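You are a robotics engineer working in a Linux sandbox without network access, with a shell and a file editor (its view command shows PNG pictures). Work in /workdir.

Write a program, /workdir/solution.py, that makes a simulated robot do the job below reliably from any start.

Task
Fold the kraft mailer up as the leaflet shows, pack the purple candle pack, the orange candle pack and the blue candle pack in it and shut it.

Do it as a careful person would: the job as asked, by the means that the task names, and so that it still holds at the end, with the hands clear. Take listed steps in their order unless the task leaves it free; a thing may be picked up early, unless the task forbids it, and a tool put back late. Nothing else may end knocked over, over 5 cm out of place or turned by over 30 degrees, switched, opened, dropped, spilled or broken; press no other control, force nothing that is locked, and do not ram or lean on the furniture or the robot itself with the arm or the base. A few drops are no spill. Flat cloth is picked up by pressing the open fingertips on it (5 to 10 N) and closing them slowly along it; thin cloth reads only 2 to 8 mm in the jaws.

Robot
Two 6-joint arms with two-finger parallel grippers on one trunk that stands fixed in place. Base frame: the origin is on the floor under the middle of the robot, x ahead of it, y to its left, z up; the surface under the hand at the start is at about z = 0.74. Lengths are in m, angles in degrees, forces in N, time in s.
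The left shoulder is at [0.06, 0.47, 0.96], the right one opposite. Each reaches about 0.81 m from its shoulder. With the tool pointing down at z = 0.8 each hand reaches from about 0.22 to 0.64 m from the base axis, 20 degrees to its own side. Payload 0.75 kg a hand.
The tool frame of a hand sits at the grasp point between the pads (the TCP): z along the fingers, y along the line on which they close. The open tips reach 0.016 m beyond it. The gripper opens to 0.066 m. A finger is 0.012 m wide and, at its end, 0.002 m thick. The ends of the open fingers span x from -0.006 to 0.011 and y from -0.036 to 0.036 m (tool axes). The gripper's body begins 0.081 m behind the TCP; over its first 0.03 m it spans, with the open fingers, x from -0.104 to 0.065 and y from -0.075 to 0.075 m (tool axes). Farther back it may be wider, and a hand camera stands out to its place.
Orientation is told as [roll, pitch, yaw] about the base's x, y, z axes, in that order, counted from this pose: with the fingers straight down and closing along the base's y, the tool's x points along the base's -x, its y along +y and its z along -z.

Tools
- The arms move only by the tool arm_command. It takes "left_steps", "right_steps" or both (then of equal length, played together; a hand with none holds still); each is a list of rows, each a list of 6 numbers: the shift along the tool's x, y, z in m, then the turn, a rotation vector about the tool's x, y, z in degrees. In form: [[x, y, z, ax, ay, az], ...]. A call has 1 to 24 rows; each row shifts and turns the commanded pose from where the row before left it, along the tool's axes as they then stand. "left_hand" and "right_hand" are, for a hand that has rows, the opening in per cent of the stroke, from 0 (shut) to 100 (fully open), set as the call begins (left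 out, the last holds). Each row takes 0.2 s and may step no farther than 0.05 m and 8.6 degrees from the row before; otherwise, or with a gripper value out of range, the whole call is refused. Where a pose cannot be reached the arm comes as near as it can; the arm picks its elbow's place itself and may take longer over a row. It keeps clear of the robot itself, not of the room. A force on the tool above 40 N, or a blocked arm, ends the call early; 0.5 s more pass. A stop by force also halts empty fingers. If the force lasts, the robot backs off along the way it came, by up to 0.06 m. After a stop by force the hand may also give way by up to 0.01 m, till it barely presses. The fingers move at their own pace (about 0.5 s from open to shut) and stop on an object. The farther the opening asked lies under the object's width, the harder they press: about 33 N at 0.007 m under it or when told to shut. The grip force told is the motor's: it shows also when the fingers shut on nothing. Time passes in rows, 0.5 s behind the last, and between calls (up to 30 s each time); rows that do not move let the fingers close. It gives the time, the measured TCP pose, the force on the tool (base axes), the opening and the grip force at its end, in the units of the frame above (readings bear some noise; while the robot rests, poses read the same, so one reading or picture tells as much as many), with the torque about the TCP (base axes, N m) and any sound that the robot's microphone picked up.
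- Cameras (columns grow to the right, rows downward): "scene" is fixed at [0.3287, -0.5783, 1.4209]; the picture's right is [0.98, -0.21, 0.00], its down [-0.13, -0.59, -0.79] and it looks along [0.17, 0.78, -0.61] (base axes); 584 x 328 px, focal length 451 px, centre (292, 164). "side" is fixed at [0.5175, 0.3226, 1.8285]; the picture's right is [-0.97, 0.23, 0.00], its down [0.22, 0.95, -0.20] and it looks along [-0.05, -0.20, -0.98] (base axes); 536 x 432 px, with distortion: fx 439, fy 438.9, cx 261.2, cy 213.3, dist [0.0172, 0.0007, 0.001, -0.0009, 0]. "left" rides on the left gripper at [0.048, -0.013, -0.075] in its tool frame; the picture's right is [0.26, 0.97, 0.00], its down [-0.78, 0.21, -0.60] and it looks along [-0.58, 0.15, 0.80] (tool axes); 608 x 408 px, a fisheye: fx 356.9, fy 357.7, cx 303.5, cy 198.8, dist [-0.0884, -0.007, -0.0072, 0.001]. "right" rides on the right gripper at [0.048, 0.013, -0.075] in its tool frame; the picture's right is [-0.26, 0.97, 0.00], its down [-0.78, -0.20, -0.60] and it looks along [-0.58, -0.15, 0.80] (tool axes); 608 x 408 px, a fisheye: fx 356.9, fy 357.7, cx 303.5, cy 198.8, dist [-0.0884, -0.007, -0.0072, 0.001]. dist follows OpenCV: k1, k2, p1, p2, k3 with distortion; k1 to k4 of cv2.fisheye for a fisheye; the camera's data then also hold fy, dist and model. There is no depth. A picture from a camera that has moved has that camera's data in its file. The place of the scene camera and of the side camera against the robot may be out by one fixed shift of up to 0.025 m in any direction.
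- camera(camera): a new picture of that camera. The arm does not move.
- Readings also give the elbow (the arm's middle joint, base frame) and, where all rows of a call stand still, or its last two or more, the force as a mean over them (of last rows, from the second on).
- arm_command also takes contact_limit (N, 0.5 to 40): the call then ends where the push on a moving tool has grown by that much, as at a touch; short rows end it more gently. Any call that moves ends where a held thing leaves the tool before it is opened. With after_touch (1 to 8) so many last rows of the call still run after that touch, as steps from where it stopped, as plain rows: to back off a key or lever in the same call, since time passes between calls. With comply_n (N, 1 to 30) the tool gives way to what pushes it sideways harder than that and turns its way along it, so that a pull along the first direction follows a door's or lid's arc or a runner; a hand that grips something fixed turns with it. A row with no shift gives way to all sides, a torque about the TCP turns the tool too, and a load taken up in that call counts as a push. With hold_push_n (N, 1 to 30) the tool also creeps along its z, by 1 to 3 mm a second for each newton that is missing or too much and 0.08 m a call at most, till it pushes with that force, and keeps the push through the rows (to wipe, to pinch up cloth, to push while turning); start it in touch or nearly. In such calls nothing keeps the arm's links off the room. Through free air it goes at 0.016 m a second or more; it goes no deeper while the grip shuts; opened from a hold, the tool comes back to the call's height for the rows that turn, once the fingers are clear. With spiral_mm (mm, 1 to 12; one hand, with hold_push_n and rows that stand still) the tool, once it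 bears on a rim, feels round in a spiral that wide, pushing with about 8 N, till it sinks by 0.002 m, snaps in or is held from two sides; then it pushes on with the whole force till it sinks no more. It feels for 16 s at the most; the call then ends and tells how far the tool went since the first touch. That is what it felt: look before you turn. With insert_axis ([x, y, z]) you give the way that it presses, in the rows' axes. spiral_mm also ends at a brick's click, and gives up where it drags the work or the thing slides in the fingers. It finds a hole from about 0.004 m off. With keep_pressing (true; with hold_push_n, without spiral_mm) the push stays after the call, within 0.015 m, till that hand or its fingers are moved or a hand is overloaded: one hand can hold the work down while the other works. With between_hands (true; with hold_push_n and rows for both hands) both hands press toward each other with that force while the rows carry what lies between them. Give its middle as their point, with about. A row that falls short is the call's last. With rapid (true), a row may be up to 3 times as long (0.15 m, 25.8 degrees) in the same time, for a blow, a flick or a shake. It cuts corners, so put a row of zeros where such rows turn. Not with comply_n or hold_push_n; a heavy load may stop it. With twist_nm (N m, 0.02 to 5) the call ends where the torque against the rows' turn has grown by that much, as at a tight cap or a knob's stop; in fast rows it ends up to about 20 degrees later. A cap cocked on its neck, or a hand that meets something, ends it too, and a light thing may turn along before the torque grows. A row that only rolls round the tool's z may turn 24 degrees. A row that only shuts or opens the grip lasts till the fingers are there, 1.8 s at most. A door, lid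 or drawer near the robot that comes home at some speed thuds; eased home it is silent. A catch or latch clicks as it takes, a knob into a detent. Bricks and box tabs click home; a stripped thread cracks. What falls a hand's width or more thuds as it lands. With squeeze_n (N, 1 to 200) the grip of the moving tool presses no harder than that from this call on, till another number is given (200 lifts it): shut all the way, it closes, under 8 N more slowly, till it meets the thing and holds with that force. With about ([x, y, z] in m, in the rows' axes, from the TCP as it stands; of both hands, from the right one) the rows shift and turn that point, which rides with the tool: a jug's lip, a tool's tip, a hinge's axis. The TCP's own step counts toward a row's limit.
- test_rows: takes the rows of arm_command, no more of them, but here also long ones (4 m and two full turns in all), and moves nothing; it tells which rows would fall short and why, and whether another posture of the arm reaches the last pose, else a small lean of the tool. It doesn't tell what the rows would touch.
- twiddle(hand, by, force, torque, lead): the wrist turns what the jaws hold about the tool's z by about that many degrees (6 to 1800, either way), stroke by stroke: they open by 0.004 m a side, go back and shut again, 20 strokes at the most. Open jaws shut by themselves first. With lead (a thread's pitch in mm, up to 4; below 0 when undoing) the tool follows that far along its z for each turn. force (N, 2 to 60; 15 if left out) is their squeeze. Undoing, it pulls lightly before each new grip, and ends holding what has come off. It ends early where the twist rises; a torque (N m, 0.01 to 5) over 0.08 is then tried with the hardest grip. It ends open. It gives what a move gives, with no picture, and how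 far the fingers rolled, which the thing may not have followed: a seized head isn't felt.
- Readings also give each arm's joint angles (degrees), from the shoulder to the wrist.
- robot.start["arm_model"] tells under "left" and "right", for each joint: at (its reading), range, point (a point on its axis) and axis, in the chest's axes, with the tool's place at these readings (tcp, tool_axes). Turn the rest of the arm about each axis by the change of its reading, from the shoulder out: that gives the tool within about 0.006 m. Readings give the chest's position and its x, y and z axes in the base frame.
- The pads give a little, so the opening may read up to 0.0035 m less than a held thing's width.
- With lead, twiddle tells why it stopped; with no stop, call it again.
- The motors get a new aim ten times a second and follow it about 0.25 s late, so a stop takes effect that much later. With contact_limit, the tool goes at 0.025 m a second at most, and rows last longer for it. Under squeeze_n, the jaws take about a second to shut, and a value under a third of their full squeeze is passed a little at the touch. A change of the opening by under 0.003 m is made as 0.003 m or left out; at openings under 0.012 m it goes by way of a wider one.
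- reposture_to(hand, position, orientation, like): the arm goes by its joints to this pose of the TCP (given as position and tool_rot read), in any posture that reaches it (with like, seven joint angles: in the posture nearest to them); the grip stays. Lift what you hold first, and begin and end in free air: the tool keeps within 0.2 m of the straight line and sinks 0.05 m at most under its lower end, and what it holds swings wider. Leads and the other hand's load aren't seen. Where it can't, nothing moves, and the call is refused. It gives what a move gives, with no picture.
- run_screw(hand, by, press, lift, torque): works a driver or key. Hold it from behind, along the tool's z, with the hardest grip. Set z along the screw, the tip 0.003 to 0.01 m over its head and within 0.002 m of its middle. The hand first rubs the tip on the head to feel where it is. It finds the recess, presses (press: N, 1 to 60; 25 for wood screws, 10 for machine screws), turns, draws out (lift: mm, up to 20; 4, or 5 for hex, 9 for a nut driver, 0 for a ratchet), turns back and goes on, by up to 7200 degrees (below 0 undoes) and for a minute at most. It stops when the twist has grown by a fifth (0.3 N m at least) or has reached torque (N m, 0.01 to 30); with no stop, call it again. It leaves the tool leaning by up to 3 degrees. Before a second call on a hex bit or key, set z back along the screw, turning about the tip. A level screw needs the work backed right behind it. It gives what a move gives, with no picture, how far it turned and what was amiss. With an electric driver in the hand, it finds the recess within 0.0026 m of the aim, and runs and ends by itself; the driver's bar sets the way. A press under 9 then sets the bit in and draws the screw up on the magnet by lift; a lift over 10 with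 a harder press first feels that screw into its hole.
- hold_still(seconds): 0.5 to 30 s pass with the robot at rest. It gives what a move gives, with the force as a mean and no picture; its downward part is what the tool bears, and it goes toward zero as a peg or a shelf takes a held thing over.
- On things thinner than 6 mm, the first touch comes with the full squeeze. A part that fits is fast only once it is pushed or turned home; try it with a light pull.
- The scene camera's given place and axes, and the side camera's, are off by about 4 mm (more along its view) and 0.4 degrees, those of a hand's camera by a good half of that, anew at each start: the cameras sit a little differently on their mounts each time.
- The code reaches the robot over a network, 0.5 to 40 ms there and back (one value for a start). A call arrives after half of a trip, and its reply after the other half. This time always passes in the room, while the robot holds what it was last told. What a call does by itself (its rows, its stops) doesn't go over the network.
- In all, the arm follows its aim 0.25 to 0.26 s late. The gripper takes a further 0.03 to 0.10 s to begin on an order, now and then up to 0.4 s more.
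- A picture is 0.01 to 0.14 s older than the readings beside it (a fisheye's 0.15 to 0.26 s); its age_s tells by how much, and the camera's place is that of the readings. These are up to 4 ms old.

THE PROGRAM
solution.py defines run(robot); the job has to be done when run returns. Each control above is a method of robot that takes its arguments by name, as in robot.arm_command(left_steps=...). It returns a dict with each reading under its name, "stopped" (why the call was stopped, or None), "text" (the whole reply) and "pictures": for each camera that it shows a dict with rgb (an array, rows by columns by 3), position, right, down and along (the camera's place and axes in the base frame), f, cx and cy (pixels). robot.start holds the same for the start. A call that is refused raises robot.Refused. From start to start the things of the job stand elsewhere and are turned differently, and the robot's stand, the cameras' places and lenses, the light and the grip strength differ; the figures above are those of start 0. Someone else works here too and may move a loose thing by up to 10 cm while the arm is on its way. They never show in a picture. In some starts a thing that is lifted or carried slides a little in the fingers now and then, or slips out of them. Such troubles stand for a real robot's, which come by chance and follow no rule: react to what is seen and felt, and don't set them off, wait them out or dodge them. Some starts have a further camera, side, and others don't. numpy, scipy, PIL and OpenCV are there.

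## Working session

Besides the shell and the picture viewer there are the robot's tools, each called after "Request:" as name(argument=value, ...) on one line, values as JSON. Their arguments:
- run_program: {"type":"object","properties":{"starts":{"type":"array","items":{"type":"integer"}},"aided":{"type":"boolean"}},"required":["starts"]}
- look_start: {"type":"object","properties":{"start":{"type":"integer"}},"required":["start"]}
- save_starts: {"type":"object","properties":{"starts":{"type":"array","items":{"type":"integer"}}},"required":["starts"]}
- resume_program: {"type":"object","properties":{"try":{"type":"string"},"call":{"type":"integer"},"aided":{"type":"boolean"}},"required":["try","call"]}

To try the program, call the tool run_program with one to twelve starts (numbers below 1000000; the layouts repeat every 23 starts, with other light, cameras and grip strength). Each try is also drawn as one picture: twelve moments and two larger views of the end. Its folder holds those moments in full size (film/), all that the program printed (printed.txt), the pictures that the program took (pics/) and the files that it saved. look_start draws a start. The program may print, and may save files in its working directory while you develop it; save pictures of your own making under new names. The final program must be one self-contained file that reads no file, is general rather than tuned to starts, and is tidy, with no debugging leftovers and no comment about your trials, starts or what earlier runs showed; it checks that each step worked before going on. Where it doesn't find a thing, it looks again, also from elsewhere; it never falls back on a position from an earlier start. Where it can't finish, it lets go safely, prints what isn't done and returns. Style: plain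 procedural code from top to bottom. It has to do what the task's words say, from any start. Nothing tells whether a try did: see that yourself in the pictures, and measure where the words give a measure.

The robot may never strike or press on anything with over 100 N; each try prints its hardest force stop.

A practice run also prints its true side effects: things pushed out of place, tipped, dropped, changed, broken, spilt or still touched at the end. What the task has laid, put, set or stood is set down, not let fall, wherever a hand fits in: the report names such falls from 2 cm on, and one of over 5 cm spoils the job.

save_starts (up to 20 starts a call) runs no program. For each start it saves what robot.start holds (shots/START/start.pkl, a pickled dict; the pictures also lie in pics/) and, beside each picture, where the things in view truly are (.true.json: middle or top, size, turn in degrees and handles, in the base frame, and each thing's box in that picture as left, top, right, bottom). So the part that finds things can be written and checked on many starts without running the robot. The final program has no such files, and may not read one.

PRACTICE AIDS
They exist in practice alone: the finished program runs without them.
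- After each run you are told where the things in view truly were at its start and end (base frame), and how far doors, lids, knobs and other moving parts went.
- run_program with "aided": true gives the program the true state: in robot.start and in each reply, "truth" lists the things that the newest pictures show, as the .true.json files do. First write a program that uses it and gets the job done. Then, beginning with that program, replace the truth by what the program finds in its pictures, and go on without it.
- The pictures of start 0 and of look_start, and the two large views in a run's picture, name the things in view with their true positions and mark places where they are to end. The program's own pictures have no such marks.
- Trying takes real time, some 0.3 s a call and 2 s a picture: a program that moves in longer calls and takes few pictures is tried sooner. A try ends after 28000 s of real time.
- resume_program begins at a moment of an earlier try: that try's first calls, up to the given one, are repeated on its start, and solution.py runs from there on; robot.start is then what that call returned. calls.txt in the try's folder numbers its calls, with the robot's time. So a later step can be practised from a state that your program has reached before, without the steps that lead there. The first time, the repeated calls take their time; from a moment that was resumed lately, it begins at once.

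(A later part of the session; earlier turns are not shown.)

Request:
run_program(starts=[100,101,102,103,104,105,106,107,108,109,110,111])

```text
start 100: the program ran to its end; ended at 1739 s after 1177 calls; force stops 0; side effects: none; picture: runs/095_start100/film.png
truly, at the start (base frame, m): kraft mailer middle [0.355, 0.211, 0.741], turned -59.0 degrees; candle pack middle [0.289, -0.142, 0.787], turned -99.0 degrees; kraft mailer inside top [0.359, 0.213, 0.743], turned -59.0 degrees; candle pack middle [0.352, -0.152, 0.787], turned -99.0 degrees; candle pack middle [0.415, -0.162, 0.787], turned -99.0 degrees; order rack middle [0.352, -0.152, 0.756], turned -99.0 degrees; kraft mailer front wall middle [0.281, 0.166, 0.741], turned to 0.0 degrees (shut 90.0, open 0.0); kraft mailer right front ear middle [0.346, 0.061, 0.741], turned to -0.0 degrees (shut 90.0, open 0.0); kraft mailer right outer wall middle [0.426, 0.094, 0.741], turned to -0.0 degrees (shut 90.0, open 0.0); kraft mailer right wall top middle [0.444, 0.063, 0.741], turned to 0.0 degrees (shut 90.0, open 0.0); kraft mailer back wall middle [0.43, 0.255, 0.741], turned to -0.0 degrees (shut 90.0, open 0.0); kraft mailer left front ear middle [0.219, 0.273, 0.741], turned to -0.0 degrees (shut 90.0, open 0.0); kraft mailer right back ear middle [0.492, 0.149, 0.741], turned to 0.0 degrees (shut 90.0, open 0.0); kraft mailer left outer wall middle [0.285, 0.327, 0.741], turned to -0.0 degrees (shut 90.0, open 0.0); kraft mailer right inner wall middle [0.462, 0.033, 0.741], turned to 0.0 degrees (shut 90.0, open 0.0); kraft mailer left wall top middle [0.267, 0.358, 0.741], turned to -0.0 degrees (shut 90.0, open 0.0)
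truly, at the end (base frame, m): kraft mailer middle [0.404, 0.153, 0.741], turned -94.0 degrees; kraft mailer left wall top middle [0.411, 0.253, 0.807], turned to 87.4 degrees (shut 90.0, open 0.0); kraft mailer right wall top middle [0.397, 0.053, 0.806], turned to 92.5 degrees (shut 90.0, open 0.0); kraft mailer left lid wing middle [0.412, 0.243, 0.78], turned to 94.5 degrees (shut 90.0, open 0.0); kraft mailer left outer wall middle [0.412, 0.256, 0.774], turned to 89.6 degrees (shut 90.0, open 0.0); kraft mailer left inner wall middle [0.411, 0.249, 0.775], turned to 92.0 degrees (shut 90.0, open 0.0); kraft mailer lid middle [0.404, 0.153, 0.804], turned to 91.4 degrees (shut 90.0, open 0.0); kraft mailer right outer wall middle [0.396, 0.05, 0.774], turned to 89.6 degrees (shut 90.0, open 0.0); kraft mailer right lid wing middle [0.399, 0.063, 0.78], turned to 93.9 degrees (shut 90.0, open 0.0); kraft mailer right inner wall middle [0.397, 0.057, 0.774], turned to 86.9 degrees (shut 90.0, open 0.0); kraft mailer front wall middle [0.35, 0.157, 0.774], turned to 89.3 degrees (shut 90.0, open 0.0); kraft mailer tuck flap middle [0.353, 0.157, 0.773], turned to 88.2 degrees (shut 90.0, open 0.0); order rack middle [0.351, -0.152, 0.756], turned -100.0 degrees; kraft mailer back wall middle [0.457, 0.149, 0.774], turned to 91.1 degrees (shut 90.0, open 0.0); red t-shirt middle [0.67, -0.307, 0.767], its own corners (two of the hem, then the upper outer ends) [[0.644, -0.384, 0.745], [0.567, -0.23, 0.745], [0.695, -0.243, 0.745], [0.683, -0.328, 0.745]], the middle of its top edge [0.697, -0.24, 0.746], 19% lying open; plastic tray middle [0.65, -0.32, 0.758], turned -90.0 degrees
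truly, parts that move: kraft mailer front wall turns from 90 (shut) to 0 (open) degrees: 0 at the start, 0 to 148.2 on the way, 89.3 at the end; kraft mailer right front ear turns from 90 (shut) to 0 (open) degrees: -0 at the start, -27.8 to 172 on the way, 89.5 at the end; kraft mailer right outer wall turns from 90 (shut) to 0 (open) degrees: -0 at the start, -2.3 to 90.6 on the way, 89.6 at the end; kraft mailer right wall top turns from 90 (shut) to 0 (open) degrees: 0 at the start, -0.2 to 99 on the way, 92.5 at the end; kraft mailer back wall turns from 90 (shut) to 0 (open) degrees: -0 at the start, -0 to 145.6 on the way, 91.1 at the end; kraft mailer left front ear turns from 90 (shut) to 0 (open) degrees: -0 at the start, -28 to 172 on the way, 89.5 at the end; kraft mailer right back ear turns from 90 (shut) to 0 (open) degrees: 0 at the start, -39.8 to 172 on the way, 89.5 at the end; kraft mailer left outer wall turns from 90 (shut) to 0 (open) degrees: -0 at the start, -0 to 90.6 on the way, 89.6 at the end
The mailer is folded, packed and shut.

start 101: the program ran to its end; ended at 1726 s after 1170 calls; force stops 0; side effects: none; picture: runs/095_start101/film.png
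truly, at the start (base frame, m): kraft mailer middle [0.378, 0.242, 0.741], turned -66.0 degrees; candle pack middle [0.287, -0.087, 0.787], turned -96.0 degrees; kraft mailer inside top [0.381, 0.244, 0.743], turned -66.0 degrees; candle pack middle [0.35, -0.094, 0.787], turned -96.0 degrees; candle pack middle [0.414, -0.101, 0.787], turned -96.0 degrees; order rack middle [0.35, -0.094, 0.756], turned -96.0 degrees; kraft mailer left back ear middle [0.405, 0.39, 0.741], turned to 0.0 degrees (shut 90.0, open 0.0); kraft mailer back wall middle [0.457, 0.277, 0.741], turned to -0.0 degrees (shut 90.0, open 0.0); kraft mailer left outer wall middle [0.323, 0.367, 0.741], turned to -0.0 degrees (shut 90.0, open 0.0); kraft mailer left wall top middle [0.308, 0.399, 0.741], turned to 0.0 degrees (shut 90.0, open 0.0); kraft mailer left lid wing middle [0.488, 0.418, 0.741], turned to 0.0 degrees (shut 90.0, open 0.0); kraft mailer left front ear middle [0.25, 0.321, 0.741], turned to -0.0 degrees (shut 90.0, open 0.0); kraft mailer front wall middle [0.299, 0.207, 0.741], turned to 0.0 degrees (shut 90.0, open 0.0); kraft mailer lid middle [0.535, 0.312, 0.741], turned to -0.0 degrees (shut 90.0, open 0.0); kraft mailer left inner wall middle [0.294, 0.432, 0.741], turned to 0.0 degrees (shut 90.0, open 0.0); kraft mailer right front ear middle [0.35, 0.095, 0.741], turned to -0.0 degrees (shut 90.0, open 0.0)
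truly, at the end (base frame, m): kraft mailer left wall top middle [0.407, 0.256, 0.806], turned to 90.7 degrees (shut 90.0, open 0.0); kraft mailer right wall top middle [0.392, 0.056, 0.806], turned to 92.7 degrees (shut 90.0, open 0.0); kraft mailer left lid wing middle [0.408, 0.246, 0.78], turned to 95.5 degrees (shut 90.0, open 0.0); kraft mailer left outer wall middle [0.408, 0.26, 0.774], turned to 89.6 degrees (shut 90.0, open 0.0); kraft mailer left inner wall middle [0.407, 0.252, 0.774], turned to 88.7 degrees (shut 90.0, open 0.0); kraft mailer lid middle [0.4, 0.156, 0.804], turned to 91.5 degrees (shut 90.0, open 0.0); kraft mailer right outer wall middle [0.392, 0.053, 0.774], turned to 89.6 degrees (shut 90.0, open 0.0); kraft mailer right lid wing middle [0.394, 0.066, 0.78], turned to 93.9 degrees (shut 90.0, open 0.0); kraft mailer right inner wall middle [0.392, 0.06, 0.774], turned to 86.7 degrees (shut 90.0, open 0.0); order rack middle [0.346, -0.094, 0.756], turned -95.0 degrees; kraft mailer front wall middle [0.345, 0.161, 0.774], turned to 89.4 degrees (shut 90.0, open 0.0); kraft mailer tuck flap middle [0.348, 0.16, 0.773], turned to 88.1 degrees (shut 90.0, open 0.0); kraft mailer back wall middle [0.453, 0.152, 0.774], turned to 91.0 degrees (shut 90.0, open 0.0); red t-shirt middle [0.67, -0.257, 0.767], its own corners (two of the hem, then the upper outer ends) [[0.644, -0.334, 0.745], [0.567, -0.18, 0.745], [0.695, -0.193, 0.745], [0.683, -0.278, 0.745]], the middle of its top edge [0.697, -0.19, 0.746], 19% lying open; plastic tray middle [0.65, -0.27, 0.758], turned -90.0 degrees
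truly, parts that move: kraft mailer left back ear turns from 90 (shut) to 0 (open) degrees: 0 at the start, -28.4 to 160.5 on the way, 89.5 at the end; kraft mailer back wall turns from 90 (shut) to 0 (open) degrees: -0 at the start, -0 to 144.8 on the way, 91 at the end; kraft mailer left outer wall turns from 90 (shut) to 0 (open) degrees: -0 at the start, -0 to 90.4 on the way, 89.6 at the end; kraft mailer left wall top turns from 90 (shut) to 0 (open) degrees: 0 at the start, 0 to 95.6 on the way, 90.7 at the end; kraft mailer left lid wing turns from 90 (shut) to 0 (open) degrees: 0 at the start, -16.7 to 165.6 on the way, 95.5 at the end; kraft mailer left front ear turns from 90 (shut) to 0 (open) degrees: -0 at the start, -25.3 to 172 on the way, 89.5 at the end; kraft mailer front wall turns from 90 (shut) to 0 (open) degrees: 0 at the start, 0 to 146.7 on the way, 89.4 at the end; kraft mailer lid turns from 90 (shut) to 0 (open) degrees: -0 at the start, -1.8 to 91.5 on the way, 91.5 at the end
The mailer is folded, packed and shut.

start 102: the program ran to its end; ended at 1746 s after 1199 calls; force stops 0; side effects: none; picture: runs/095_start102/film.png
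truly, at the start (base frame, m): kraft mailer middle [0.437, 0.205, 0.741], turned -59.0 degrees; candle pack middle [0.315, -0.103, 0.787], turned -91.0 degrees; kraft mailer inside top [0.44, 0.207, 0.743], turned -59.0 degrees; candle pack middle [0.379, -0.104, 0.787], turned -91.0 degrees; candle pack middle [0.443, -0.105, 0.787], turned -91.0 degrees; kraft mailer front wall middle [0.363, 0.161, 0.741], turned to 0.0 degrees (shut 90.0, open 0.0); kraft mailer left front ear middle [0.3, 0.267, 0.741], turned to -0.0 degrees (shut 90.0, open 0.0); order rack middle [0.379, -0.104, 0.756], turned -91.0 degrees; kraft mailer left outer wall middle [0.367, 0.322, 0.741], turned to -0.0 degrees (shut 90.0, open 0.0); kraft mailer right front ear middle [0.428, 0.055, 0.741], turned to -0.0 degrees (shut 90.0, open 0.0); kraft mailer back wall middle [0.511, 0.25, 0.741], turned to -0.0 degrees (shut 90.0, open 0.0); kraft mailer left wall top middle [0.349, 0.352, 0.741], turned to 0.0 degrees (shut 90.0, open 0.0); kraft mailer right outer wall middle [0.507, 0.089, 0.741], turned to -0.0 degrees (shut 90.0, open 0.0); kraft mailer left back ear middle [0.446, 0.355, 0.741], turned to 0.0 degrees (shut 90.0, open 0.0); kraft mailer left inner wall middle [0.33, 0.383, 0.741], turned to 0.0 degrees (shut 90.0, open 0.0); kraft mailer right wall top middle [0.526, 0.058, 0.741], turned to 0.0 degrees (shut 90.0, open 0.0)
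truly, at the end (base frame, m): kraft mailer middle [0.401, 0.159, 0.741], turned -93.0 degrees; kraft mailer left wall top middle [0.406, 0.259, 0.807], turned to 86.5 degrees (shut 90.0, open 0.0); kraft mailer right wall top middle [0.397, 0.059, 0.806], turned to 92.2 degrees (shut 90.0, open 0.0); kraft mailer left lid wing middle [0.407, 0.249, 0.78], turned to 95.4 degrees (shut 90.0, open 0.0); kraft mailer left outer wall middle [0.406, 0.262, 0.774], turned to 89.6 degrees (shut 90.0, open 0.0); kraft mailer left inner wall middle [0.405, 0.255, 0.775], turned to 92.9 degrees (shut 90.0, open 0.0); kraft mailer lid middle [0.401, 0.159, 0.804], turned to 91.4 degrees (shut 90.0, open 0.0); kraft mailer right outer wall middle [0.396, 0.056, 0.774], turned to 89.6 degrees (shut 90.0, open 0.0); kraft mailer right lid wing middle [0.398, 0.069, 0.78], turned to 94.4 degrees (shut 90.0, open 0.0); kraft mailer right inner wall middle [0.397, 0.063, 0.774], turned to 87.2 degrees (shut 90.0, open 0.0); order rack middle [0.377, -0.104, 0.756], turned -91.0 degrees; kraft mailer front wall middle [0.347, 0.161, 0.774], turned to 89.3 degrees (shut 90.0, open 0.0); kraft mailer tuck flap middle [0.35, 0.161, 0.773], turned to 88.2 degrees (shut 90.0, open 0.0); kraft mailer back wall middle [0.454, 0.157, 0.774], turned to 91.1 degrees (shut 90.0, open 0.0); red t-shirt middle [0.67, -0.257, 0.767], its own corners (two of the hem, then the upper outer ends) [[0.644, -0.334, 0.745], [0.567, -0.18, 0.745], [0.695, -0.193, 0.745], [0.683, -0.278, 0.745]], the middle of its top edge [0.697, -0.19, 0.746], 19% lying open; plastic tray middle [0.65, -0.27, 0.758], turned -90.0 degrees
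truly, parts that move: kraft mailer front wall turns from 90 (shut) to 0 (open) degrees: 0 at the start, 0 to 147.9 on the way, 89.3 at the end; kraft mailer left front ear turns from 90 (shut) to 0 (open) degrees: -0 at the start, -27.8 to 172 on the way, 89.5 at the end; kraft mailer left outer wall turns from 90 (shut) to 0 (open) degrees: -0 at the start, -0 to 90.8 on the way, 89.6 at the end; kraft mailer right front ear turns from 90 (shut) to 0 (open) degrees: -0 at the start, -27.8 to 172 on the way, 89.5 at the end; kraft mailer back wall turns from 90 (shut) to 0 (open) degrees: -0 at the start, -0 to 151.2 on the way, 91.1 at the end; kraft mailer left wall top turns from 90 (shut) to 0 (open) degrees: 0 at the start, 0 to 97.8 on the way, 86.5 at the end; kraft mailer right outer wall turns from 90 (shut) to 0 (open) degrees: -0 at the start, -1.6 to 90.6 on the way, 89.6 at the end; kraft mailer left back ear turns from 90 (shut) to 0 (open) degrees: 0 at the start, -39.7 to 159 on the way, 89.5 at the end
The mailer is folded, packed and shut.

start 103: the program ran to its end; ended at 1825 s after 1243 calls; force stops 1, the hardest at 40 N; side effects: none; picture: runs/095_start103/film.png
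truly, at the start (base frame, m): kraft mailer middle [0.357, 0.204, 0.741], turned -61.0 degrees; candle pack middle [0.306, -0.162, 0.787], turned -94.0 degrees; kraft mailer inside top [0.361, 0.206, 0.743], turned -61.0 degrees; candle pack middle [0.37, -0.167, 0.787], turned -94.0 degrees; candle pack middle [0.434, -0.172, 0.787], turned -94.0 degrees; kraft mailer right outer wall middle [0.424, 0.085, 0.741], turned to -0.0 degrees (shut 90.0, open 0.0); kraft mailer front wall middle [0.282, 0.162, 0.741], turned to 0.0 degrees (shut 90.0, open 0.0); kraft mailer back wall middle [0.433, 0.247, 0.741], turned to -0.0 degrees (shut 90.0, open 0.0); kraft mailer right front ear middle [0.344, 0.054, 0.741], turned to -0.0 degrees (shut 90.0, open 0.0); kraft mailer right back ear middle [0.492, 0.138, 0.741], turned to 0.0 degrees (shut 90.0, open 0.0); kraft mailer right wall top middle [0.442, 0.054, 0.741], turned to 0.0 degrees (shut 90.0, open 0.0); kraft mailer right inner wall middle [0.459, 0.024, 0.741], turned to 0.0 degrees (shut 90.0, open 0.0); order rack middle [0.37, -0.167, 0.756], turned -94.0 degrees; kraft mailer lid middle [0.507, 0.288, 0.741], turned to -0.0 degrees (shut 90.0, open 0.0); kraft mailer left outer wall middle [0.29, 0.322, 0.741], turned to -0.0 degrees (shut 90.0, open 0.0); kraft mailer right lid wing middle [0.564, 0.187, 0.741], turned to 0.0 degrees (shut 90.0, open 0.0)
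truly, at the end (base frame, m): kraft mailer left wall top middle [0.401, 0.256, 0.806], turned to 90.7 degrees (shut 90.0, open 0.0); kraft mailer right wall top middle [0.388, 0.056, 0.806], turned to 92.5 degrees (shut 90.0, open 0.0); kraft mailer left lid wing middle [0.402, 0.245, 0.78], turned to 96.8 degrees (shut 90.0, open 0.0); kraft mailer left outer wall middle [0.401, 0.259, 0.774], turned to 89.6 degrees (shut 90.0, open 0.0); kraft mailer left inner wall middle [0.401, 0.252, 0.774], turned to 88.7 degrees (shut 90.0, open 0.0); kraft mailer lid middle [0.395, 0.156, 0.804], turned to 91.5 degrees (shut 90.0, open 0.0); kraft mailer right outer wall middle [0.388, 0.053, 0.774], turned to 89.6 degrees (shut 90.0, open 0.0); kraft mailer right lid wing middle [0.39, 0.066, 0.78], turned to 95.2 degrees (shut 90.0, open 0.0); kraft mailer right inner wall middle [0.388, 0.06, 0.774], turned to 86.9 degrees (shut 90.0, open 0.0); kraft mailer front wall middle [0.34, 0.16, 0.774], turned to 89.3 degrees (shut 90.0, open 0.0); kraft mailer tuck flap middle [0.343, 0.16, 0.773], turned to 88.1 degrees (shut 90.0, open 0.0); kraft mailer back wall middle [0.448, 0.153, 0.774], turned to 91.0 degrees (shut 90.0, open 0.0); order rack middle [0.368, -0.167, 0.756], turned -94.0 degrees; red t-shirt middle [0.67, -0.307, 0.767], its own corners (two of the hem, then the upper outer ends) [[0.644, -0.384, 0.745], [0.567, -0.23, 0.745], [0.695, -0.243, 0.745], [0.683, -0.328, 0.745]], the middle of its top edge [0.697, -0.24, 0.746], 19% lying open; plastic tray middle [0.65, -0.32, 0.758], turned -90.0 degrees
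truly, parts that move: kraft mailer right outer wall turns from 90 (shut) to 0 (open) degrees: -0 at the start, -0 to 91.4 on the way, 89.6 at the end; kraft mailer front wall turns from 90 (shut) to 0 (open) degrees: 0 at the start, 0 to 147.4 on the way, 89.3 at the end; kraft mailer back wall turns from 90 (shut) to 0 (open) degrees: -0 at the start, -0 to 148.6 on the way, 91 at the end; kraft mailer right front ear turns from 90 (shut) to 0 (open) degrees: -0 at the start, -26.1 to 172 on the way, 89.5 at the end; kraft mailer right back ear turns from 90 (shut) to 0 (open) degrees: 0 at the start, -29.4 to 172 on the way, 89.5 at the end; kraft mailer right wall top turns from 90 (shut) to 0 (open) degrees: 0 at the start, -15.9 to 99 on the way, 92.5 at the end; kraft mailer right inner wall turns from 90 (shut) to 0 (open) degrees: 0 at the start, -14.5 to 112.5 on the way, 86.9 at the end; kraft mailer lid turns from 90 (shut) to 0 (open) degrees: -0 at the start, -2.5 to 91.5 on the way, 91.5 at the end
Trouble with placing the blank: the arm was stopped: stopped in row 7 (left hand): the force on the tool passed its limit at 40 N (the readings are from after the stop); the commanded pose is now the measured one.
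Trouble with rolling a side over: the side does not roll over.
The mailer is folded, packed and shut.

start 104: the program ran to its end; ended at 1831 s after 1245 calls; force stops 0; side effects: none; picture: runs/095_start104/film.png
truly, at the start (base frame, m): kraft mailer middle [0.398, 0.108, 0.741], turned -59.0 degrees; candle pack middle [0.369, -0.212, 0.787], turned -88.0 degrees; kraft mailer inside top [0.401, 0.11, 0.743], turned -59.0 degrees; candle pack middle [0.433, -0.211, 0.787], turned -88.0 degrees; candle pack middle [0.497, -0.209, 0.787], turned -88.0 degrees; kraft mailer front wall middle [0.323, 0.064, 0.741], turned to 0.0 degrees (shut 90.0, open 0.0); kraft mailer right front ear middle [0.387, -0.042, 0.741], turned to -0.0 degrees (shut 90.0, open 0.0); kraft mailer left front ear middle [0.261, 0.171, 0.741], turned to -0.0 degrees (shut 90.0, open 0.0); kraft mailer right outer wall middle [0.467, -0.009, 0.741], turned to -0.0 degrees (shut 90.0, open 0.0); kraft mailer back wall middle [0.472, 0.152, 0.741], turned to -0.0 degrees (shut 90.0, open 0.0); kraft mailer left outer wall middle [0.328, 0.225, 0.741], turned to -0.0 degrees (shut 90.0, open 0.0); kraft mailer right wall top middle [0.485, -0.04, 0.741], turned to 0.0 degrees (shut 90.0, open 0.0); order rack middle [0.433, -0.211, 0.756], turned -88.0 degrees; kraft mailer right back ear middle [0.534, 0.045, 0.741], turned to 0.0 degrees (shut 90.0, open 0.0); kraft mailer left wall top middle [0.31, 0.256, 0.741], turned to -0.0 degrees (shut 90.0, open 0.0); kraft mailer left back ear middle [0.408, 0.258, 0.741], turned to 0.0 degrees (shut 90.0, open 0.0)
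truly, at the end (base frame, m): kraft mailer left wall top middle [0.407, 0.257, 0.807], turned to 87.8 degrees (shut 90.0, open 0.0); kraft mailer right wall top middle [0.394, 0.057, 0.806], turned to 92.5 degrees (shut 90.0, open 0.0); kraft mailer left lid wing middle [0.408, 0.246, 0.78], turned to 95.5 degrees (shut 90.0, open 0.0); kraft mailer left outer wall middle [0.407, 0.26, 0.774], turned to 89.6 degrees (shut 90.0, open 0.0); kraft mailer left inner wall middle [0.407, 0.253, 0.775], turned to 91.5 degrees (shut 90.0, open 0.0); kraft mailer lid middle [0.401, 0.157, 0.804], turned to 91.4 degrees (shut 90.0, open 0.0); kraft mailer right outer wall middle [0.394, 0.054, 0.774], turned to 89.6 degrees (shut 90.0, open 0.0); kraft mailer right lid wing middle [0.396, 0.067, 0.78], turned to 95.0 degrees (shut 90.0, open 0.0); kraft mailer right inner wall middle [0.394, 0.061, 0.774], turned to 86.8 degrees (shut 90.0, open 0.0); kraft mailer front wall middle [0.346, 0.16, 0.774], turned to 89.3 degrees (shut 90.0, open 0.0); kraft mailer tuck flap middle [0.349, 0.16, 0.773], turned to 88.2 degrees (shut 90.0, open 0.0); kraft mailer back wall middle [0.454, 0.153, 0.774], turned to 91.1 degrees (shut 90.0, open 0.0); order rack middle [0.431, -0.211, 0.756], turned -88.0 degrees
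truly, parts that move: kraft mailer front wall turns from 90 (shut) to 0 (open) degrees: 0 at the start, 0 to 146.9 on the way, 89.3 at the end; kraft mailer right front ear turns from 90 (shut) to 0 (open) degrees: -0 at the start, -24.6 to 172 on the way, 89.5 at the end; kraft mailer left front ear turns from 90 (shut) to 0 (open) degrees: -0 at the start, -26.1 to 172 on the way, 89.5 at the end; kraft mailer right outer wall turns from 90 (shut) to 0 (open) degrees: -0 at the start, -0 to 91.6 on the way, 89.6 at the end; kraft mailer back wall turns from 90 (shut) to 0 (open) degrees: -0 at the start, -0 to 150.5 on the way, 91.1 at the end; kraft mailer left outer wall turns from 90 (shut) to 0 (open) degrees: -0 at the start, -0.6 to 90.7 on the way, 89.6 at the end; kraft mailer right wall top turns from 90 (shut) to 0 (open) degrees: 0 at the start, -9.5 to 98.5 on the way, 92.5 at the end; kraft mailer right back ear turns from 90 (shut) to 0 (open) degrees: 0 at the start, -36.9 to 172 on the way, 89.5 at the end
Trouble with rolling a side over: the side does not roll over.
The mailer is folded, packed and shut.

start 105: the program ran to its end; ended at 1822 s after 1244 calls; force stops 0; side effects: none; picture: runs/095_start105/film.png
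truly, at the start (base frame, m): kraft mailer middle [0.425, 0.197, 0.741], turned -64.0 degrees; candle pack middle [0.312, -0.098, 0.787], turned -95.0 degrees; kraft mailer inside top [0.428, 0.199, 0.743], turned -64.0 degrees; candle pack middle [0.376, -0.103, 0.787], turned -95.0 degrees; candle pack middle [0.44, -0.109, 0.787], turned -95.0 degrees; kraft mailer front wall middle [0.347, 0.16, 0.741], turned to 0.0 degrees (shut 90.0, open 0.0); kraft mailer left front ear middle [0.294, 0.272, 0.741], turned to -0.0 degrees (shut 90.0, open 0.0); kraft mailer left outer wall middle [0.366, 0.32, 0.741], turned to -0.0 degrees (shut 90.0, open 0.0); kraft mailer back wall middle [0.503, 0.235, 0.741], turned to -0.0 degrees (shut 90.0, open 0.0); kraft mailer left wall top middle [0.35, 0.352, 0.741], turned to 0.0 degrees (shut 90.0, open 0.0); kraft mailer right front ear middle [0.402, 0.049, 0.741], turned to -0.0 degrees (shut 90.0, open 0.0); order rack middle [0.376, -0.103, 0.756], turned -95.0 degrees; kraft mailer left back ear middle [0.448, 0.346, 0.741], turned to 0.0 degrees (shut 90.0, open 0.0); kraft mailer right outer wall middle [0.484, 0.075, 0.741], turned to -0.0 degrees (shut 90.0, open 0.0); kraft mailer left inner wall middle [0.335, 0.384, 0.741], turned to 0.0 degrees (shut 90.0, open 0.0); kraft mailer right back ear middle [0.555, 0.123, 0.741], turned to 0.0 degrees (shut 90.0, open 0.0)
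truly, at the end (base frame, m): kraft mailer left wall top middle [0.406, 0.257, 0.807], turned to 86.5 degrees (shut 90.0, open 0.0); kraft mailer right wall top middle [0.399, 0.057, 0.807], turned to 89.4 degrees (shut 90.0, open 0.0); kraft mailer left lid wing middle [0.407, 0.247, 0.78], turned to 95.3 degrees (shut 90.0, open 0.0); kraft mailer left outer wall middle [0.406, 0.261, 0.774], turned to 89.6 degrees (shut 90.0, open 0.0); kraft mailer left inner wall middle [0.406, 0.253, 0.775], turned to 92.9 degrees (shut 90.0, open 0.0); kraft mailer lid middle [0.403, 0.157, 0.804], turned to 91.5 degrees (shut 90.0, open 0.0); kraft mailer right outer wall middle [0.399, 0.054, 0.774], turned to 89.6 degrees (shut 90.0, open 0.0); kraft mailer right lid wing middle [0.401, 0.067, 0.78], turned to 95.5 degrees (shut 90.0, open 0.0); kraft mailer right inner wall middle [0.399, 0.061, 0.775], turned to 90.0 degrees (shut 90.0, open 0.0); order rack middle [0.374, -0.103, 0.756], turned -95.0 degrees; kraft mailer front wall middle [0.348, 0.159, 0.774], turned to 89.4 degrees (shut 90.0, open 0.0); kraft mailer tuck flap middle [0.351, 0.159, 0.773], turned to 88.1 degrees (shut 90.0, open 0.0); kraft mailer back wall middle [0.456, 0.155, 0.774], turned to 91.0 degrees (shut 90.0, open 0.0); red t-shirt middle [0.67, -0.257, 0.767], its own corners (two of the hem, then the upper outer ends) [[0.644, -0.334, 0.745], [0.567, -0.18, 0.745], [0.695, -0.193, 0.745], [0.683, -0.278, 0.745]], the middle of its top edge [0.697, -0.19, 0.746], 19% lying open; plastic tray middle [0.65, -0.27, 0.758], turned -90.0 degrees
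truly, parts that move: kraft mailer front wall turns from 90 (shut) to 0 (open) degrees: 0 at the start, 0 to 146.9 on the way, 89.4 at the end; kraft mailer left front ear turns from 90 (shut) to 0 (open) degrees: -0 at the start, -26.3 to 172 on the way, 89.5 at the end; kraft mailer left outer wall turns from 90 (shut) to 0 (open) degrees: -0 at the start, -0.1 to 90.6 on the way, 89.6 at the end; kraft mailer back wall turns from 90 (shut) to 0 (open) degrees: -0 at the start, -0.1 to 149.9 on the way, 91 at the end; kraft mailer left wall top turns from 90 (shut) to 0 (open) degrees: 0 at the start, 0 to 98.3 on the way, 86.5 at the end; kraft mailer right front ear turns from 90 (shut) to 0 (open) degrees: -0 at the start, -24.5 to 172 on the way, 89.5 at the end; kraft mailer left back ear turns from 90 (shut) to 0 (open) degrees: 0 at the start, -34.8 to 162.2 on the way, 89.5 at the end; kraft mailer right outer wall turns from 90 (shut) to 0 (open) degrees: -0 at the start, -2 to 90.6 on the way, 89.6 at the end
The mailer is folded, packed and shut.

start 106: the program ran to its end; ended at 1639 s after 1136 calls; force stops 0; side effects: pack rack was pushed out of place; picture: runs/095_start106/film.png
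truly, at the start (base frame, m): kraft mailer middle [0.46, 0.298, 0.741], turned -55.0 degrees; candle pack middle [0.396, -0.132, 0.787], turned -30.0 degrees; kraft mailer inside top [0.463, 0.301, 0.743], turned -55.0 degrees; candle pack middle [0.429, -0.077, 0.787], turned -30.0 degrees; candle pack middle [0.461, -0.022, 0.787], turned -30.0 degrees; order rack middle [0.429, -0.077, 0.756], turned -30.0 degrees; kraft mailer front wall middle [0.389, 0.249, 0.741], turned to 0.0 degrees (shut 90.0, open 0.0); kraft mailer left front ear middle [0.32, 0.352, 0.741], turned to -0.0 degrees (shut 90.0, open 0.0); kraft mailer left outer wall middle [0.383, 0.41, 0.741], turned to -0.0 degrees (shut 90.0, open 0.0); kraft mailer left wall top middle [0.362, 0.44, 0.741], turned to 0.0 degrees (shut 90.0, open 0.0); kraft mailer right front ear middle [0.46, 0.148, 0.741], turned to -0.0 degrees (shut 90.0, open 0.0); kraft mailer back wall middle [0.531, 0.347, 0.741], turned to -0.0 degrees (shut 90.0, open 0.0); kraft mailer left back ear middle [0.46, 0.448, 0.741], turned to 0.0 degrees (shut 90.0, open 0.0); kraft mailer right outer wall middle [0.537, 0.186, 0.741], turned to -0.0 degrees (shut 90.0, open 0.0); kraft mailer left inner wall middle [0.342, 0.469, 0.741], turned to 0.0 degrees (shut 90.0, open 0.0); kraft mailer right wall top middle [0.558, 0.157, 0.741], turned to 0.0 degrees (shut 90.0, open 0.0)
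truly, at the end (base frame, m): kraft mailer middle [0.403, 0.154, 0.741], turned -93.0 degrees; kraft mailer left wall top middle [0.408, 0.254, 0.806], turned to 91.0 degrees (shut 90.0, open 0.0); kraft mailer right wall top middle [0.397, 0.054, 0.807], turned to 86.5 degrees (shut 90.0, open 0.0); kraft mailer left lid wing middle [0.409, 0.243, 0.78], turned to 94.9 degrees (shut 90.0, open 0.0); kraft mailer left outer wall middle [0.409, 0.257, 0.774], turned to 89.6 degrees (shut 90.0, open 0.0); kraft mailer left inner wall middle [0.408, 0.25, 0.774], turned to 88.4 degrees (shut 90.0, open 0.0); kraft mailer lid middle [0.403, 0.154, 0.804], turned to 91.5 degrees (shut 90.0, open 0.0); kraft mailer right outer wall middle [0.397, 0.05, 0.774], turned to 89.6 degrees (shut 90.0, open 0.0); kraft mailer right lid wing middle [0.399, 0.064, 0.78], turned to 95.1 degrees (shut 90.0, open 0.0); kraft mailer right inner wall middle [0.398, 0.057, 0.775], turned to 92.9 degrees (shut 90.0, open 0.0); kraft mailer front wall middle [0.349, 0.157, 0.774], turned to 89.4 degrees (shut 90.0, open 0.0); kraft mailer tuck flap middle [0.352, 0.157, 0.773], turned to 88.1 degrees (shut 90.0, open 0.0); order rack middle [0.4, -0.125, 0.756], turned -13.0 degrees; kraft mailer back wall middle [0.456, 0.151, 0.774], turned to 91.0 degrees (shut 90.0, open 0.0); red t-shirt middle [0.72, -0.207, 0.767], its own corners (two of the hem, then the upper outer ends) [[0.694, -0.284, 0.745], [0.617, -0.13, 0.745], [0.745, -0.143, 0.745], [0.733, -0.228, 0.745]], the middle of its top edge [0.747, -0.14, 0.746], 19% lying open; plastic tray middle [0.7, -0.22, 0.758], turned -90.0 degrees
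truly, parts that move: kraft mailer front wall turns from 90 (shut) to 0 (open) degrees: 0 at the start, 0 to 147.1 on the way, 89.4 at the end; kraft mailer left front ear turns from 90 (shut) to 0 (open) degrees: -0 at the start, -26.6 to 172 on the way, 89.5 at the end; kraft mailer left outer wall turns from 90 (shut) to 0 (open) degrees: -0 at the start, -0 to 90.7 on the way, 89.6 at the end; kraft mailer left wall top turns from 90 (shut) to 0 (open) degrees: 0 at the start, 0 to 98.7 on the way, 91 at the end; kraft mailer right front ear turns from 90 (shut) to 0 (open) degrees: -0 at the start, -25.2 to 172 on the way, 89.5 at the end; kraft mailer back wall turns from 90 (shut) to 0 (open) degrees: -0 at the start, -0 to 150.1 on the way, 91 at the end; kraft mailer left back ear turns from 90 (shut) to 0 (open) degrees: 0 at the start, -35.6 to 160.9 on the way, 89.5 at the end; kraft mailer right outer wall turns from 90 (shut) to 0 (open) degrees: -0 at the start, -2.6 to 90.6 on the way, 89.6 at the end
The mailer is folded, packed and shut.

start 107: the program ran to its end; ended at 1617 s after 1112 calls; force stops 0; side effects: none; picture: runs/095_start107/film.png
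truly, at the start (base frame, m): kraft mailer middle [0.384, 0.218, 0.741], turned -90.0 degrees; candle pack middle [0.272, -0.127, 0.787], turned -94.0 degrees; kraft mailer inside top [0.388, 0.218, 0.743], turned -90.0 degrees; candle pack middle [0.336, -0.131, 0.787], turned -94.0 degrees; candle pack middle [0.4, -0.135, 0.787], turned -94.0 degrees; order rack middle [0.336, -0.131, 0.756], turned -94.0 degrees; kraft mailer right inner wall middle [0.383, 0.011, 0.741], turned to 0.0 degrees (shut 90.0, open 0.0); kraft mailer right wall top middle [0.383, 0.046, 0.741], turned to 0.0 degrees (shut 90.0, open 0.0); kraft mailer right front ear middle [0.298, 0.094, 0.741], turned to -0.0 degrees (shut 90.0, open 0.0); kraft mailer front wall middle [0.297, 0.218, 0.741], turned to 0.0 degrees (shut 90.0, open 0.0); kraft mailer right outer wall middle [0.383, 0.082, 0.741], turned to -0.0 degrees (shut 90.0, open 0.0); kraft mailer right back ear middle [0.468, 0.094, 0.741], turned to 0.0 degrees (shut 90.0, open 0.0); kraft mailer back wall middle [0.47, 0.218, 0.741], turned to -0.0 degrees (shut 90.0, open 0.0); kraft mailer left front ear middle [0.299, 0.342, 0.741], turned to -0.0 degrees (shut 90.0, open 0.0); kraft mailer left outer wall middle [0.384, 0.354, 0.741], turned to -0.0 degrees (shut 90.0, open 0.0); kraft mailer right lid wing middle [0.555, 0.101, 0.741], turned to 0.0 degrees (shut 90.0, open 0.0)
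truly, at the end (base frame, m): kraft mailer left wall top middle [0.402, 0.263, 0.806], turned to 91.1 degrees (shut 90.0, open 0.0); kraft mailer right wall top middle [0.391, 0.063, 0.806], turned to 92.7 degrees (shut 90.0, open 0.0); kraft mailer left lid wing middle [0.403, 0.253, 0.78], turned to 95.0 degrees (shut 90.0, open 0.0); kraft mailer left outer wall middle [0.402, 0.267, 0.774], turned to 89.6 degrees (shut 90.0, open 0.0); kraft mailer left inner wall middle [0.401, 0.26, 0.774], turned to 88.3 degrees (shut 90.0, open 0.0); kraft mailer lid middle [0.397, 0.163, 0.804], turned to 91.5 degrees (shut 90.0, open 0.0); kraft mailer right outer wall middle [0.391, 0.06, 0.774], turned to 89.6 degrees (shut 90.0, open 0.0); kraft mailer right lid wing middle [0.393, 0.073, 0.78], turned to 94.9 degrees (shut 90.0, open 0.0); kraft mailer right inner wall middle [0.391, 0.067, 0.774], turned to 86.7 degrees (shut 90.0, open 0.0); kraft mailer front wall middle [0.342, 0.166, 0.774], turned to 89.4 degrees (shut 90.0, open 0.0); kraft mailer tuck flap middle [0.345, 0.166, 0.773], turned to 88.1 degrees (shut 90.0, open 0.0); order rack middle [0.336, -0.131, 0.756], turned -94.0 degrees; kraft mailer back wall middle [0.45, 0.16, 0.774], turned to 91.0 degrees (shut 90.0, open 0.0); red t-shirt middle [0.62, -0.307, 0.767], its own corners (two of the hem, then the upper outer ends) [[0.594, -0.384, 0.745], [0.517, -0.229, 0.745], [0.646, -0.243, 0.745], [0.633, -0.328, 0.745]], the middle of its top edge [0.647, -0.24, 0.746], 19% lying open; plastic tray middle [0.6, -0.32, 0.758], turned -90.0 degrees
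truly, parts that move: kraft mailer right inner wall turns from 90 (shut) to 0 (open) degrees: 0 at the start, 0 to 111.4 on the way, 86.7 at the end; kraft mailer right wall top turns from 90 (shut) to 0 (open) degrees: 0 at the start, -0.1 to 99 on the way, 92.7 at the end; kraft mailer right front ear turns from 90 (shut) to 0 (open) degrees: -0 at the start, -27.6 to 172 on the way, 89.5 at the end; kraft mailer front wall turns from 90 (shut) to 0 (open) degrees: 0 at the start, 0 to 148 on the way, 89.4 at the end; kraft mailer right outer wall turns from 90 (shut) to 0 (open) degrees: -0 at the start, -0.9 to 90.6 on the way, 89.6 at the end; kraft mailer right back ear turns from 90 (shut) to 0 (open) degrees: 0 at the start, -40.5 to 172 on the way, 89.5 at the end; kraft mailer back wall turns from 90 (shut) to 0 (open) degrees: -0 at the start, -0 to 145.6 on the way, 91 at the end; kraft mailer left front ear turns from 90 (shut) to 0 (open) degrees: -0 at the start, -27.8 to 172 on the way, 89.5 at the end
The mailer is folded, packed and shut.

start 108: the program ran to its end; ended at 1630 s after 1125 calls; force stops 0; side effects: none; picture: runs/095_start108/film.png
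truly, at the start (base frame, m): kraft mailer middle [0.347, 0.079, 0.741], turned -63.0 degrees; candle pack middle [0.3, -0.26, 0.787], turned -90.0 degrees; kraft mailer inside top [0.35, 0.081, 0.743], turned -63.0 degrees; candle pack middle [0.364, -0.259, 0.787], turned -90.0 degrees; candle pack middle [0.428, -0.259, 0.787], turned -90.0 degrees; order rack middle [0.364, -0.259, 0.756], turned -90.0 degrees; kraft mailer front wall middle [0.27, 0.039, 0.741], turned to 0.0 degrees (shut 90.0, open 0.0); kraft mailer left front ear middle [0.214, 0.15, 0.741], turned to -0.0 degrees (shut 90.0, open 0.0); kraft mailer right inner wall middle [0.442, -0.105, 0.741], turned to 0.0 degrees (shut 90.0, open 0.0); kraft mailer right front ear middle [0.328, -0.07, 0.741], turned to -0.0 degrees (shut 90.0, open 0.0); kraft mailer left outer wall middle [0.284, 0.2, 0.741], turned to -0.0 degrees (shut 90.0, open 0.0); red t-shirt middle [0.67, -0.407, 0.767], its own corners (two of the hem, then the upper outer ends) [[0.644, -0.484, 0.745], [0.567, -0.329, 0.745], [0.696, -0.342, 0.745], [0.683, -0.428, 0.745]], the middle of its top edge [0.697, -0.34, 0.746], 19% lying open; kraft mailer back wall middle [0.424, 0.119, 0.741], turned to -0.0 degrees (shut 90.0, open 0.0); kraft mailer right outer wall middle [0.409, -0.042, 0.741], turned to -0.0 degrees (shut 90.0, open 0.0); kraft mailer right wall top middle [0.425, -0.074, 0.741], turned to 0.0 degrees (shut 90.0, open 0.0); plastic tray middle [0.65, -0.42, 0.758], turned -90.0 degrees
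truly, at the end (base frame, m): kraft mailer middle [0.395, 0.162, 0.741], turned -93.0 degrees; kraft mailer left wall top middle [0.399, 0.262, 0.806], turned to 90.9 degrees (shut 90.0, open 0.0); kraft mailer right wall top middle [0.391, 0.062, 0.806], turned to 91.8 degrees (shut 90.0, open 0.0); kraft mailer left lid wing middle [0.401, 0.252, 0.78], turned to 94.8 degrees (shut 90.0, open 0.0); kraft mailer left outer wall middle [0.4, 0.266, 0.774], turned to 89.6 degrees (shut 90.0, open 0.0); kraft mailer left inner wall middle [0.399, 0.258, 0.774], turned to 88.4 degrees (shut 90.0, open 0.0); kraft mailer lid middle [0.395, 0.162, 0.804], turned to 91.5 degrees (shut 90.0, open 0.0); kraft mailer right outer wall middle [0.39, 0.059, 0.774], turned to 89.6 degrees (shut 90.0, open 0.0); kraft mailer right lid wing middle [0.392, 0.072, 0.78], turned to 94.7 degrees (shut 90.0, open 0.0); kraft mailer right inner wall middle [0.391, 0.066, 0.774], turned to 87.6 degrees (shut 90.0, open 0.0); kraft mailer front wall middle [0.341, 0.165, 0.774], turned to 89.4 degrees (shut 90.0, open 0.0); kraft mailer tuck flap middle [0.344, 0.164, 0.773], turned to 88.1 degrees (shut 90.0, open 0.0); kraft mailer back wall middle [0.448, 0.16, 0.774], turned to 91.0 degrees (shut 90.0, open 0.0); order rack middle [0.361, -0.259, 0.756], turned -90.0 degrees
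truly, parts that move: kraft mailer front wall turns from 90 (shut) to 0 (open) degrees: 0 at the start, 0 to 148 on the way, 89.4 at the end; kraft mailer left front ear turns from 90 (shut) to 0 (open) degrees: -0 at the start, -27.8 to 172 on the way, 89.5 at the end; kraft mailer right inner wall turns from 90 (shut) to 0 (open) degrees: 0 at the start, 0 to 113.4 on the way, 87.6 at the end; kraft mailer right front ear turns from 90 (shut) to 0 (open) degrees: -0 at the start, -27.8 to 172 on the way, 89.5 at the end; kraft mailer left outer wall turns from 90 (shut) to 0 (open) degrees: -0 at the start, -0 to 90.6 on the way, 89.6 at the end; kraft mailer back wall turns from 90 (shut) to 0 (open) degrees: -0 at the start, -0 to 151.1 on the way, 91 at the end; kraft mailer right outer wall turns from 90 (shut) to 0 (open) degrees: -0 at the start, -0.9 to 90.6 on the way, 89.6 at the end; kraft mailer right wall top turns from 90 (shut) to 0 (open) degrees: 0 at the start, -0.4 to 99 on the way, 91.8 at the end
The mailer is folded, packed and shut.

start 109: the program ran to its end; ended at 1707 s after 1165 calls; force stops 0; side effects: none; picture: runs/095_start109/film.png
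truly, at the start (base frame, m): kraft mailer middle [0.441, 0.218, 0.741], turned -66.0 degrees; candle pack middle [0.442, -0.203, 0.787], turned 46.0 degrees; kraft mailer inside top [0.445, 0.219, 0.743], turned -66.0 degrees; candle pack middle [0.396, -0.159, 0.787], turned 46.0 degrees; candle pack middle [0.35, -0.114, 0.787], turned 46.0 degrees; order rack middle [0.396, -0.159, 0.756], turned 46.0 degrees; kraft mailer right front ear middle [0.413, 0.07, 0.741], turned to -0.0 degrees (shut 90.0, open 0.0); kraft mailer front wall middle [0.362, 0.183, 0.741], turned to 0.0 degrees (shut 90.0, open 0.0); kraft mailer right inner wall middle [0.524, 0.028, 0.741], turned to 0.0 degrees (shut 90.0, open 0.0); kraft mailer left front ear middle [0.313, 0.297, 0.741], turned to -0.0 degrees (shut 90.0, open 0.0); kraft mailer right wall top middle [0.51, 0.06, 0.741], turned to 0.0 degrees (shut 90.0, open 0.0); kraft mailer right outer wall middle [0.495, 0.093, 0.741], turned to -0.0 degrees (shut 90.0, open 0.0); kraft mailer left outer wall middle [0.387, 0.342, 0.741], turned to -0.0 degrees (shut 90.0, open 0.0); kraft mailer left wall top middle [0.372, 0.375, 0.741], turned to 0.0 degrees (shut 90.0, open 0.0); kraft mailer back wall middle [0.52, 0.252, 0.741], turned to -0.0 degrees (shut 90.0, open 0.0); kraft mailer left inner wall middle [0.358, 0.407, 0.741], turned to 0.0 degrees (shut 90.0, open 0.0)
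truly, at the end (base frame, m): kraft mailer middle [0.398, 0.156, 0.741], turned -94.0 degrees; kraft mailer left wall top middle [0.404, 0.256, 0.807], turned to 87.3 degrees (shut 90.0, open 0.0); kraft mailer right wall top middle [0.392, 0.056, 0.807], turned to 90.3 degrees (shut 90.0, open 0.0); kraft mailer left lid wing middle [0.405, 0.246, 0.78], turned to 95.0 degrees (shut 90.0, open 0.0); kraft mailer left outer wall middle [0.405, 0.26, 0.774], turned to 89.6 degrees (shut 90.0, open 0.0); kraft mailer left inner wall middle [0.404, 0.253, 0.775], turned to 92.0 degrees (shut 90.0, open 0.0); kraft mailer lid middle [0.399, 0.156, 0.804], turned to 91.5 degrees (shut 90.0, open 0.0); kraft mailer right outer wall middle [0.392, 0.053, 0.774], turned to 89.6 degrees (shut 90.0, open 0.0); kraft mailer right lid wing middle [0.394, 0.066, 0.78], turned to 94.8 degrees (shut 90.0, open 0.0); kraft mailer right inner wall middle [0.392, 0.06, 0.775], turned to 89.0 degrees (shut 90.0, open 0.0); kraft mailer front wall middle [0.344, 0.16, 0.774], turned to 89.4 degrees (shut 90.0, open 0.0); kraft mailer tuck flap middle [0.347, 0.16, 0.773], turned to 88.1 degrees (shut 90.0, open 0.0); kraft mailer back wall middle [0.452, 0.153, 0.774], turned to 91.0 degrees (shut 90.0, open 0.0); order rack middle [0.396, -0.159, 0.756], turned 46.0 degrees
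truly, parts that move: kraft mailer right front ear turns from 90 (shut) to 0 (open) degrees: -0 at the start, -26.5 to 172 on the way, 89.5 at the end; kraft mailer front wall turns from 90 (shut) to 0 (open) degrees: 0 at the start, 0 to 147.5 on the way, 89.4 at the end; kraft mailer right inner wall turns from 90 (shut) to 0 (open) degrees: 0 at the start, 0 to 111.8 on the way, 89 at the end; kraft mailer left front ear turns from 90 (shut) to 0 (open) degrees: -0 at the start, -27.8 to 172 on the way, 89.5 at the end; kraft mailer right wall top turns from 90 (shut) to 0 (open) degrees: 0 at the start, 0 to 99.1 on the way, 90.3 at the end; kraft mailer right outer wall turns from 90 (shut) to 0 (open) degrees: -0 at the start, -1.9 to 90.7 on the way, 89.6 at the end; kraft mailer left outer wall turns from 90 (shut) to 0 (open) degrees: -0 at the start, -0 to 90.6 on the way, 89.6 at the end; kraft mailer left wall top turns from 90 (shut) to 0 (open) degrees: 0 at the start, 0 to 98.6 on the way, 87.3 at the end
The mailer is folded, packed and shut.

start 110: the program ran to its end; ended at 1688 s after 1140 calls; force stops 0; side effects: none; picture: runs/095_start110/film.png
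truly, at the start (base frame, m): kraft mailer middle [0.335, 0.27, 0.741], turned -73.0 degrees; candle pack middle [0.419, -0.102, 0.787], turned 96.0 degrees; kraft mailer inside top [0.339, 0.272, 0.743], turned -73.0 degrees; candle pack middle [0.355, -0.109, 0.787], turned 96.0 degrees; candle pack middle [0.291, -0.116, 0.787], turned 96.0 degrees; order rack middle [0.355, -0.109, 0.756], turned 96.0 degrees; kraft mailer right inner wall middle [0.395, 0.072, 0.741], turned to 0.0 degrees (shut 90.0, open 0.0); kraft mailer left back ear middle [0.381, 0.414, 0.741], turned to 0.0 degrees (shut 90.0, open 0.0); kraft mailer back wall middle [0.418, 0.296, 0.741], turned to -0.0 degrees (shut 90.0, open 0.0); kraft mailer right front ear middle [0.29, 0.127, 0.741], turned to -0.0 degrees (shut 90.0, open 0.0); kraft mailer left lid wing middle [0.465, 0.431, 0.741], turned to 0.0 degrees (shut 90.0, open 0.0); kraft mailer lid middle [0.499, 0.32, 0.741], turned to -0.0 degrees (shut 90.0, open 0.0); kraft mailer right wall top middle [0.385, 0.106, 0.741], turned to 0.0 degrees (shut 90.0, open 0.0); kraft mailer left outer wall middle [0.296, 0.401, 0.741], turned to -0.0 degrees (shut 90.0, open 0.0); kraft mailer right outer wall middle [0.375, 0.14, 0.741], turned to -0.0 degrees (shut 90.0, open 0.0); kraft mailer left wall top middle [0.285, 0.435, 0.741], turned to 0.0 degrees (shut 90.0, open 0.0)
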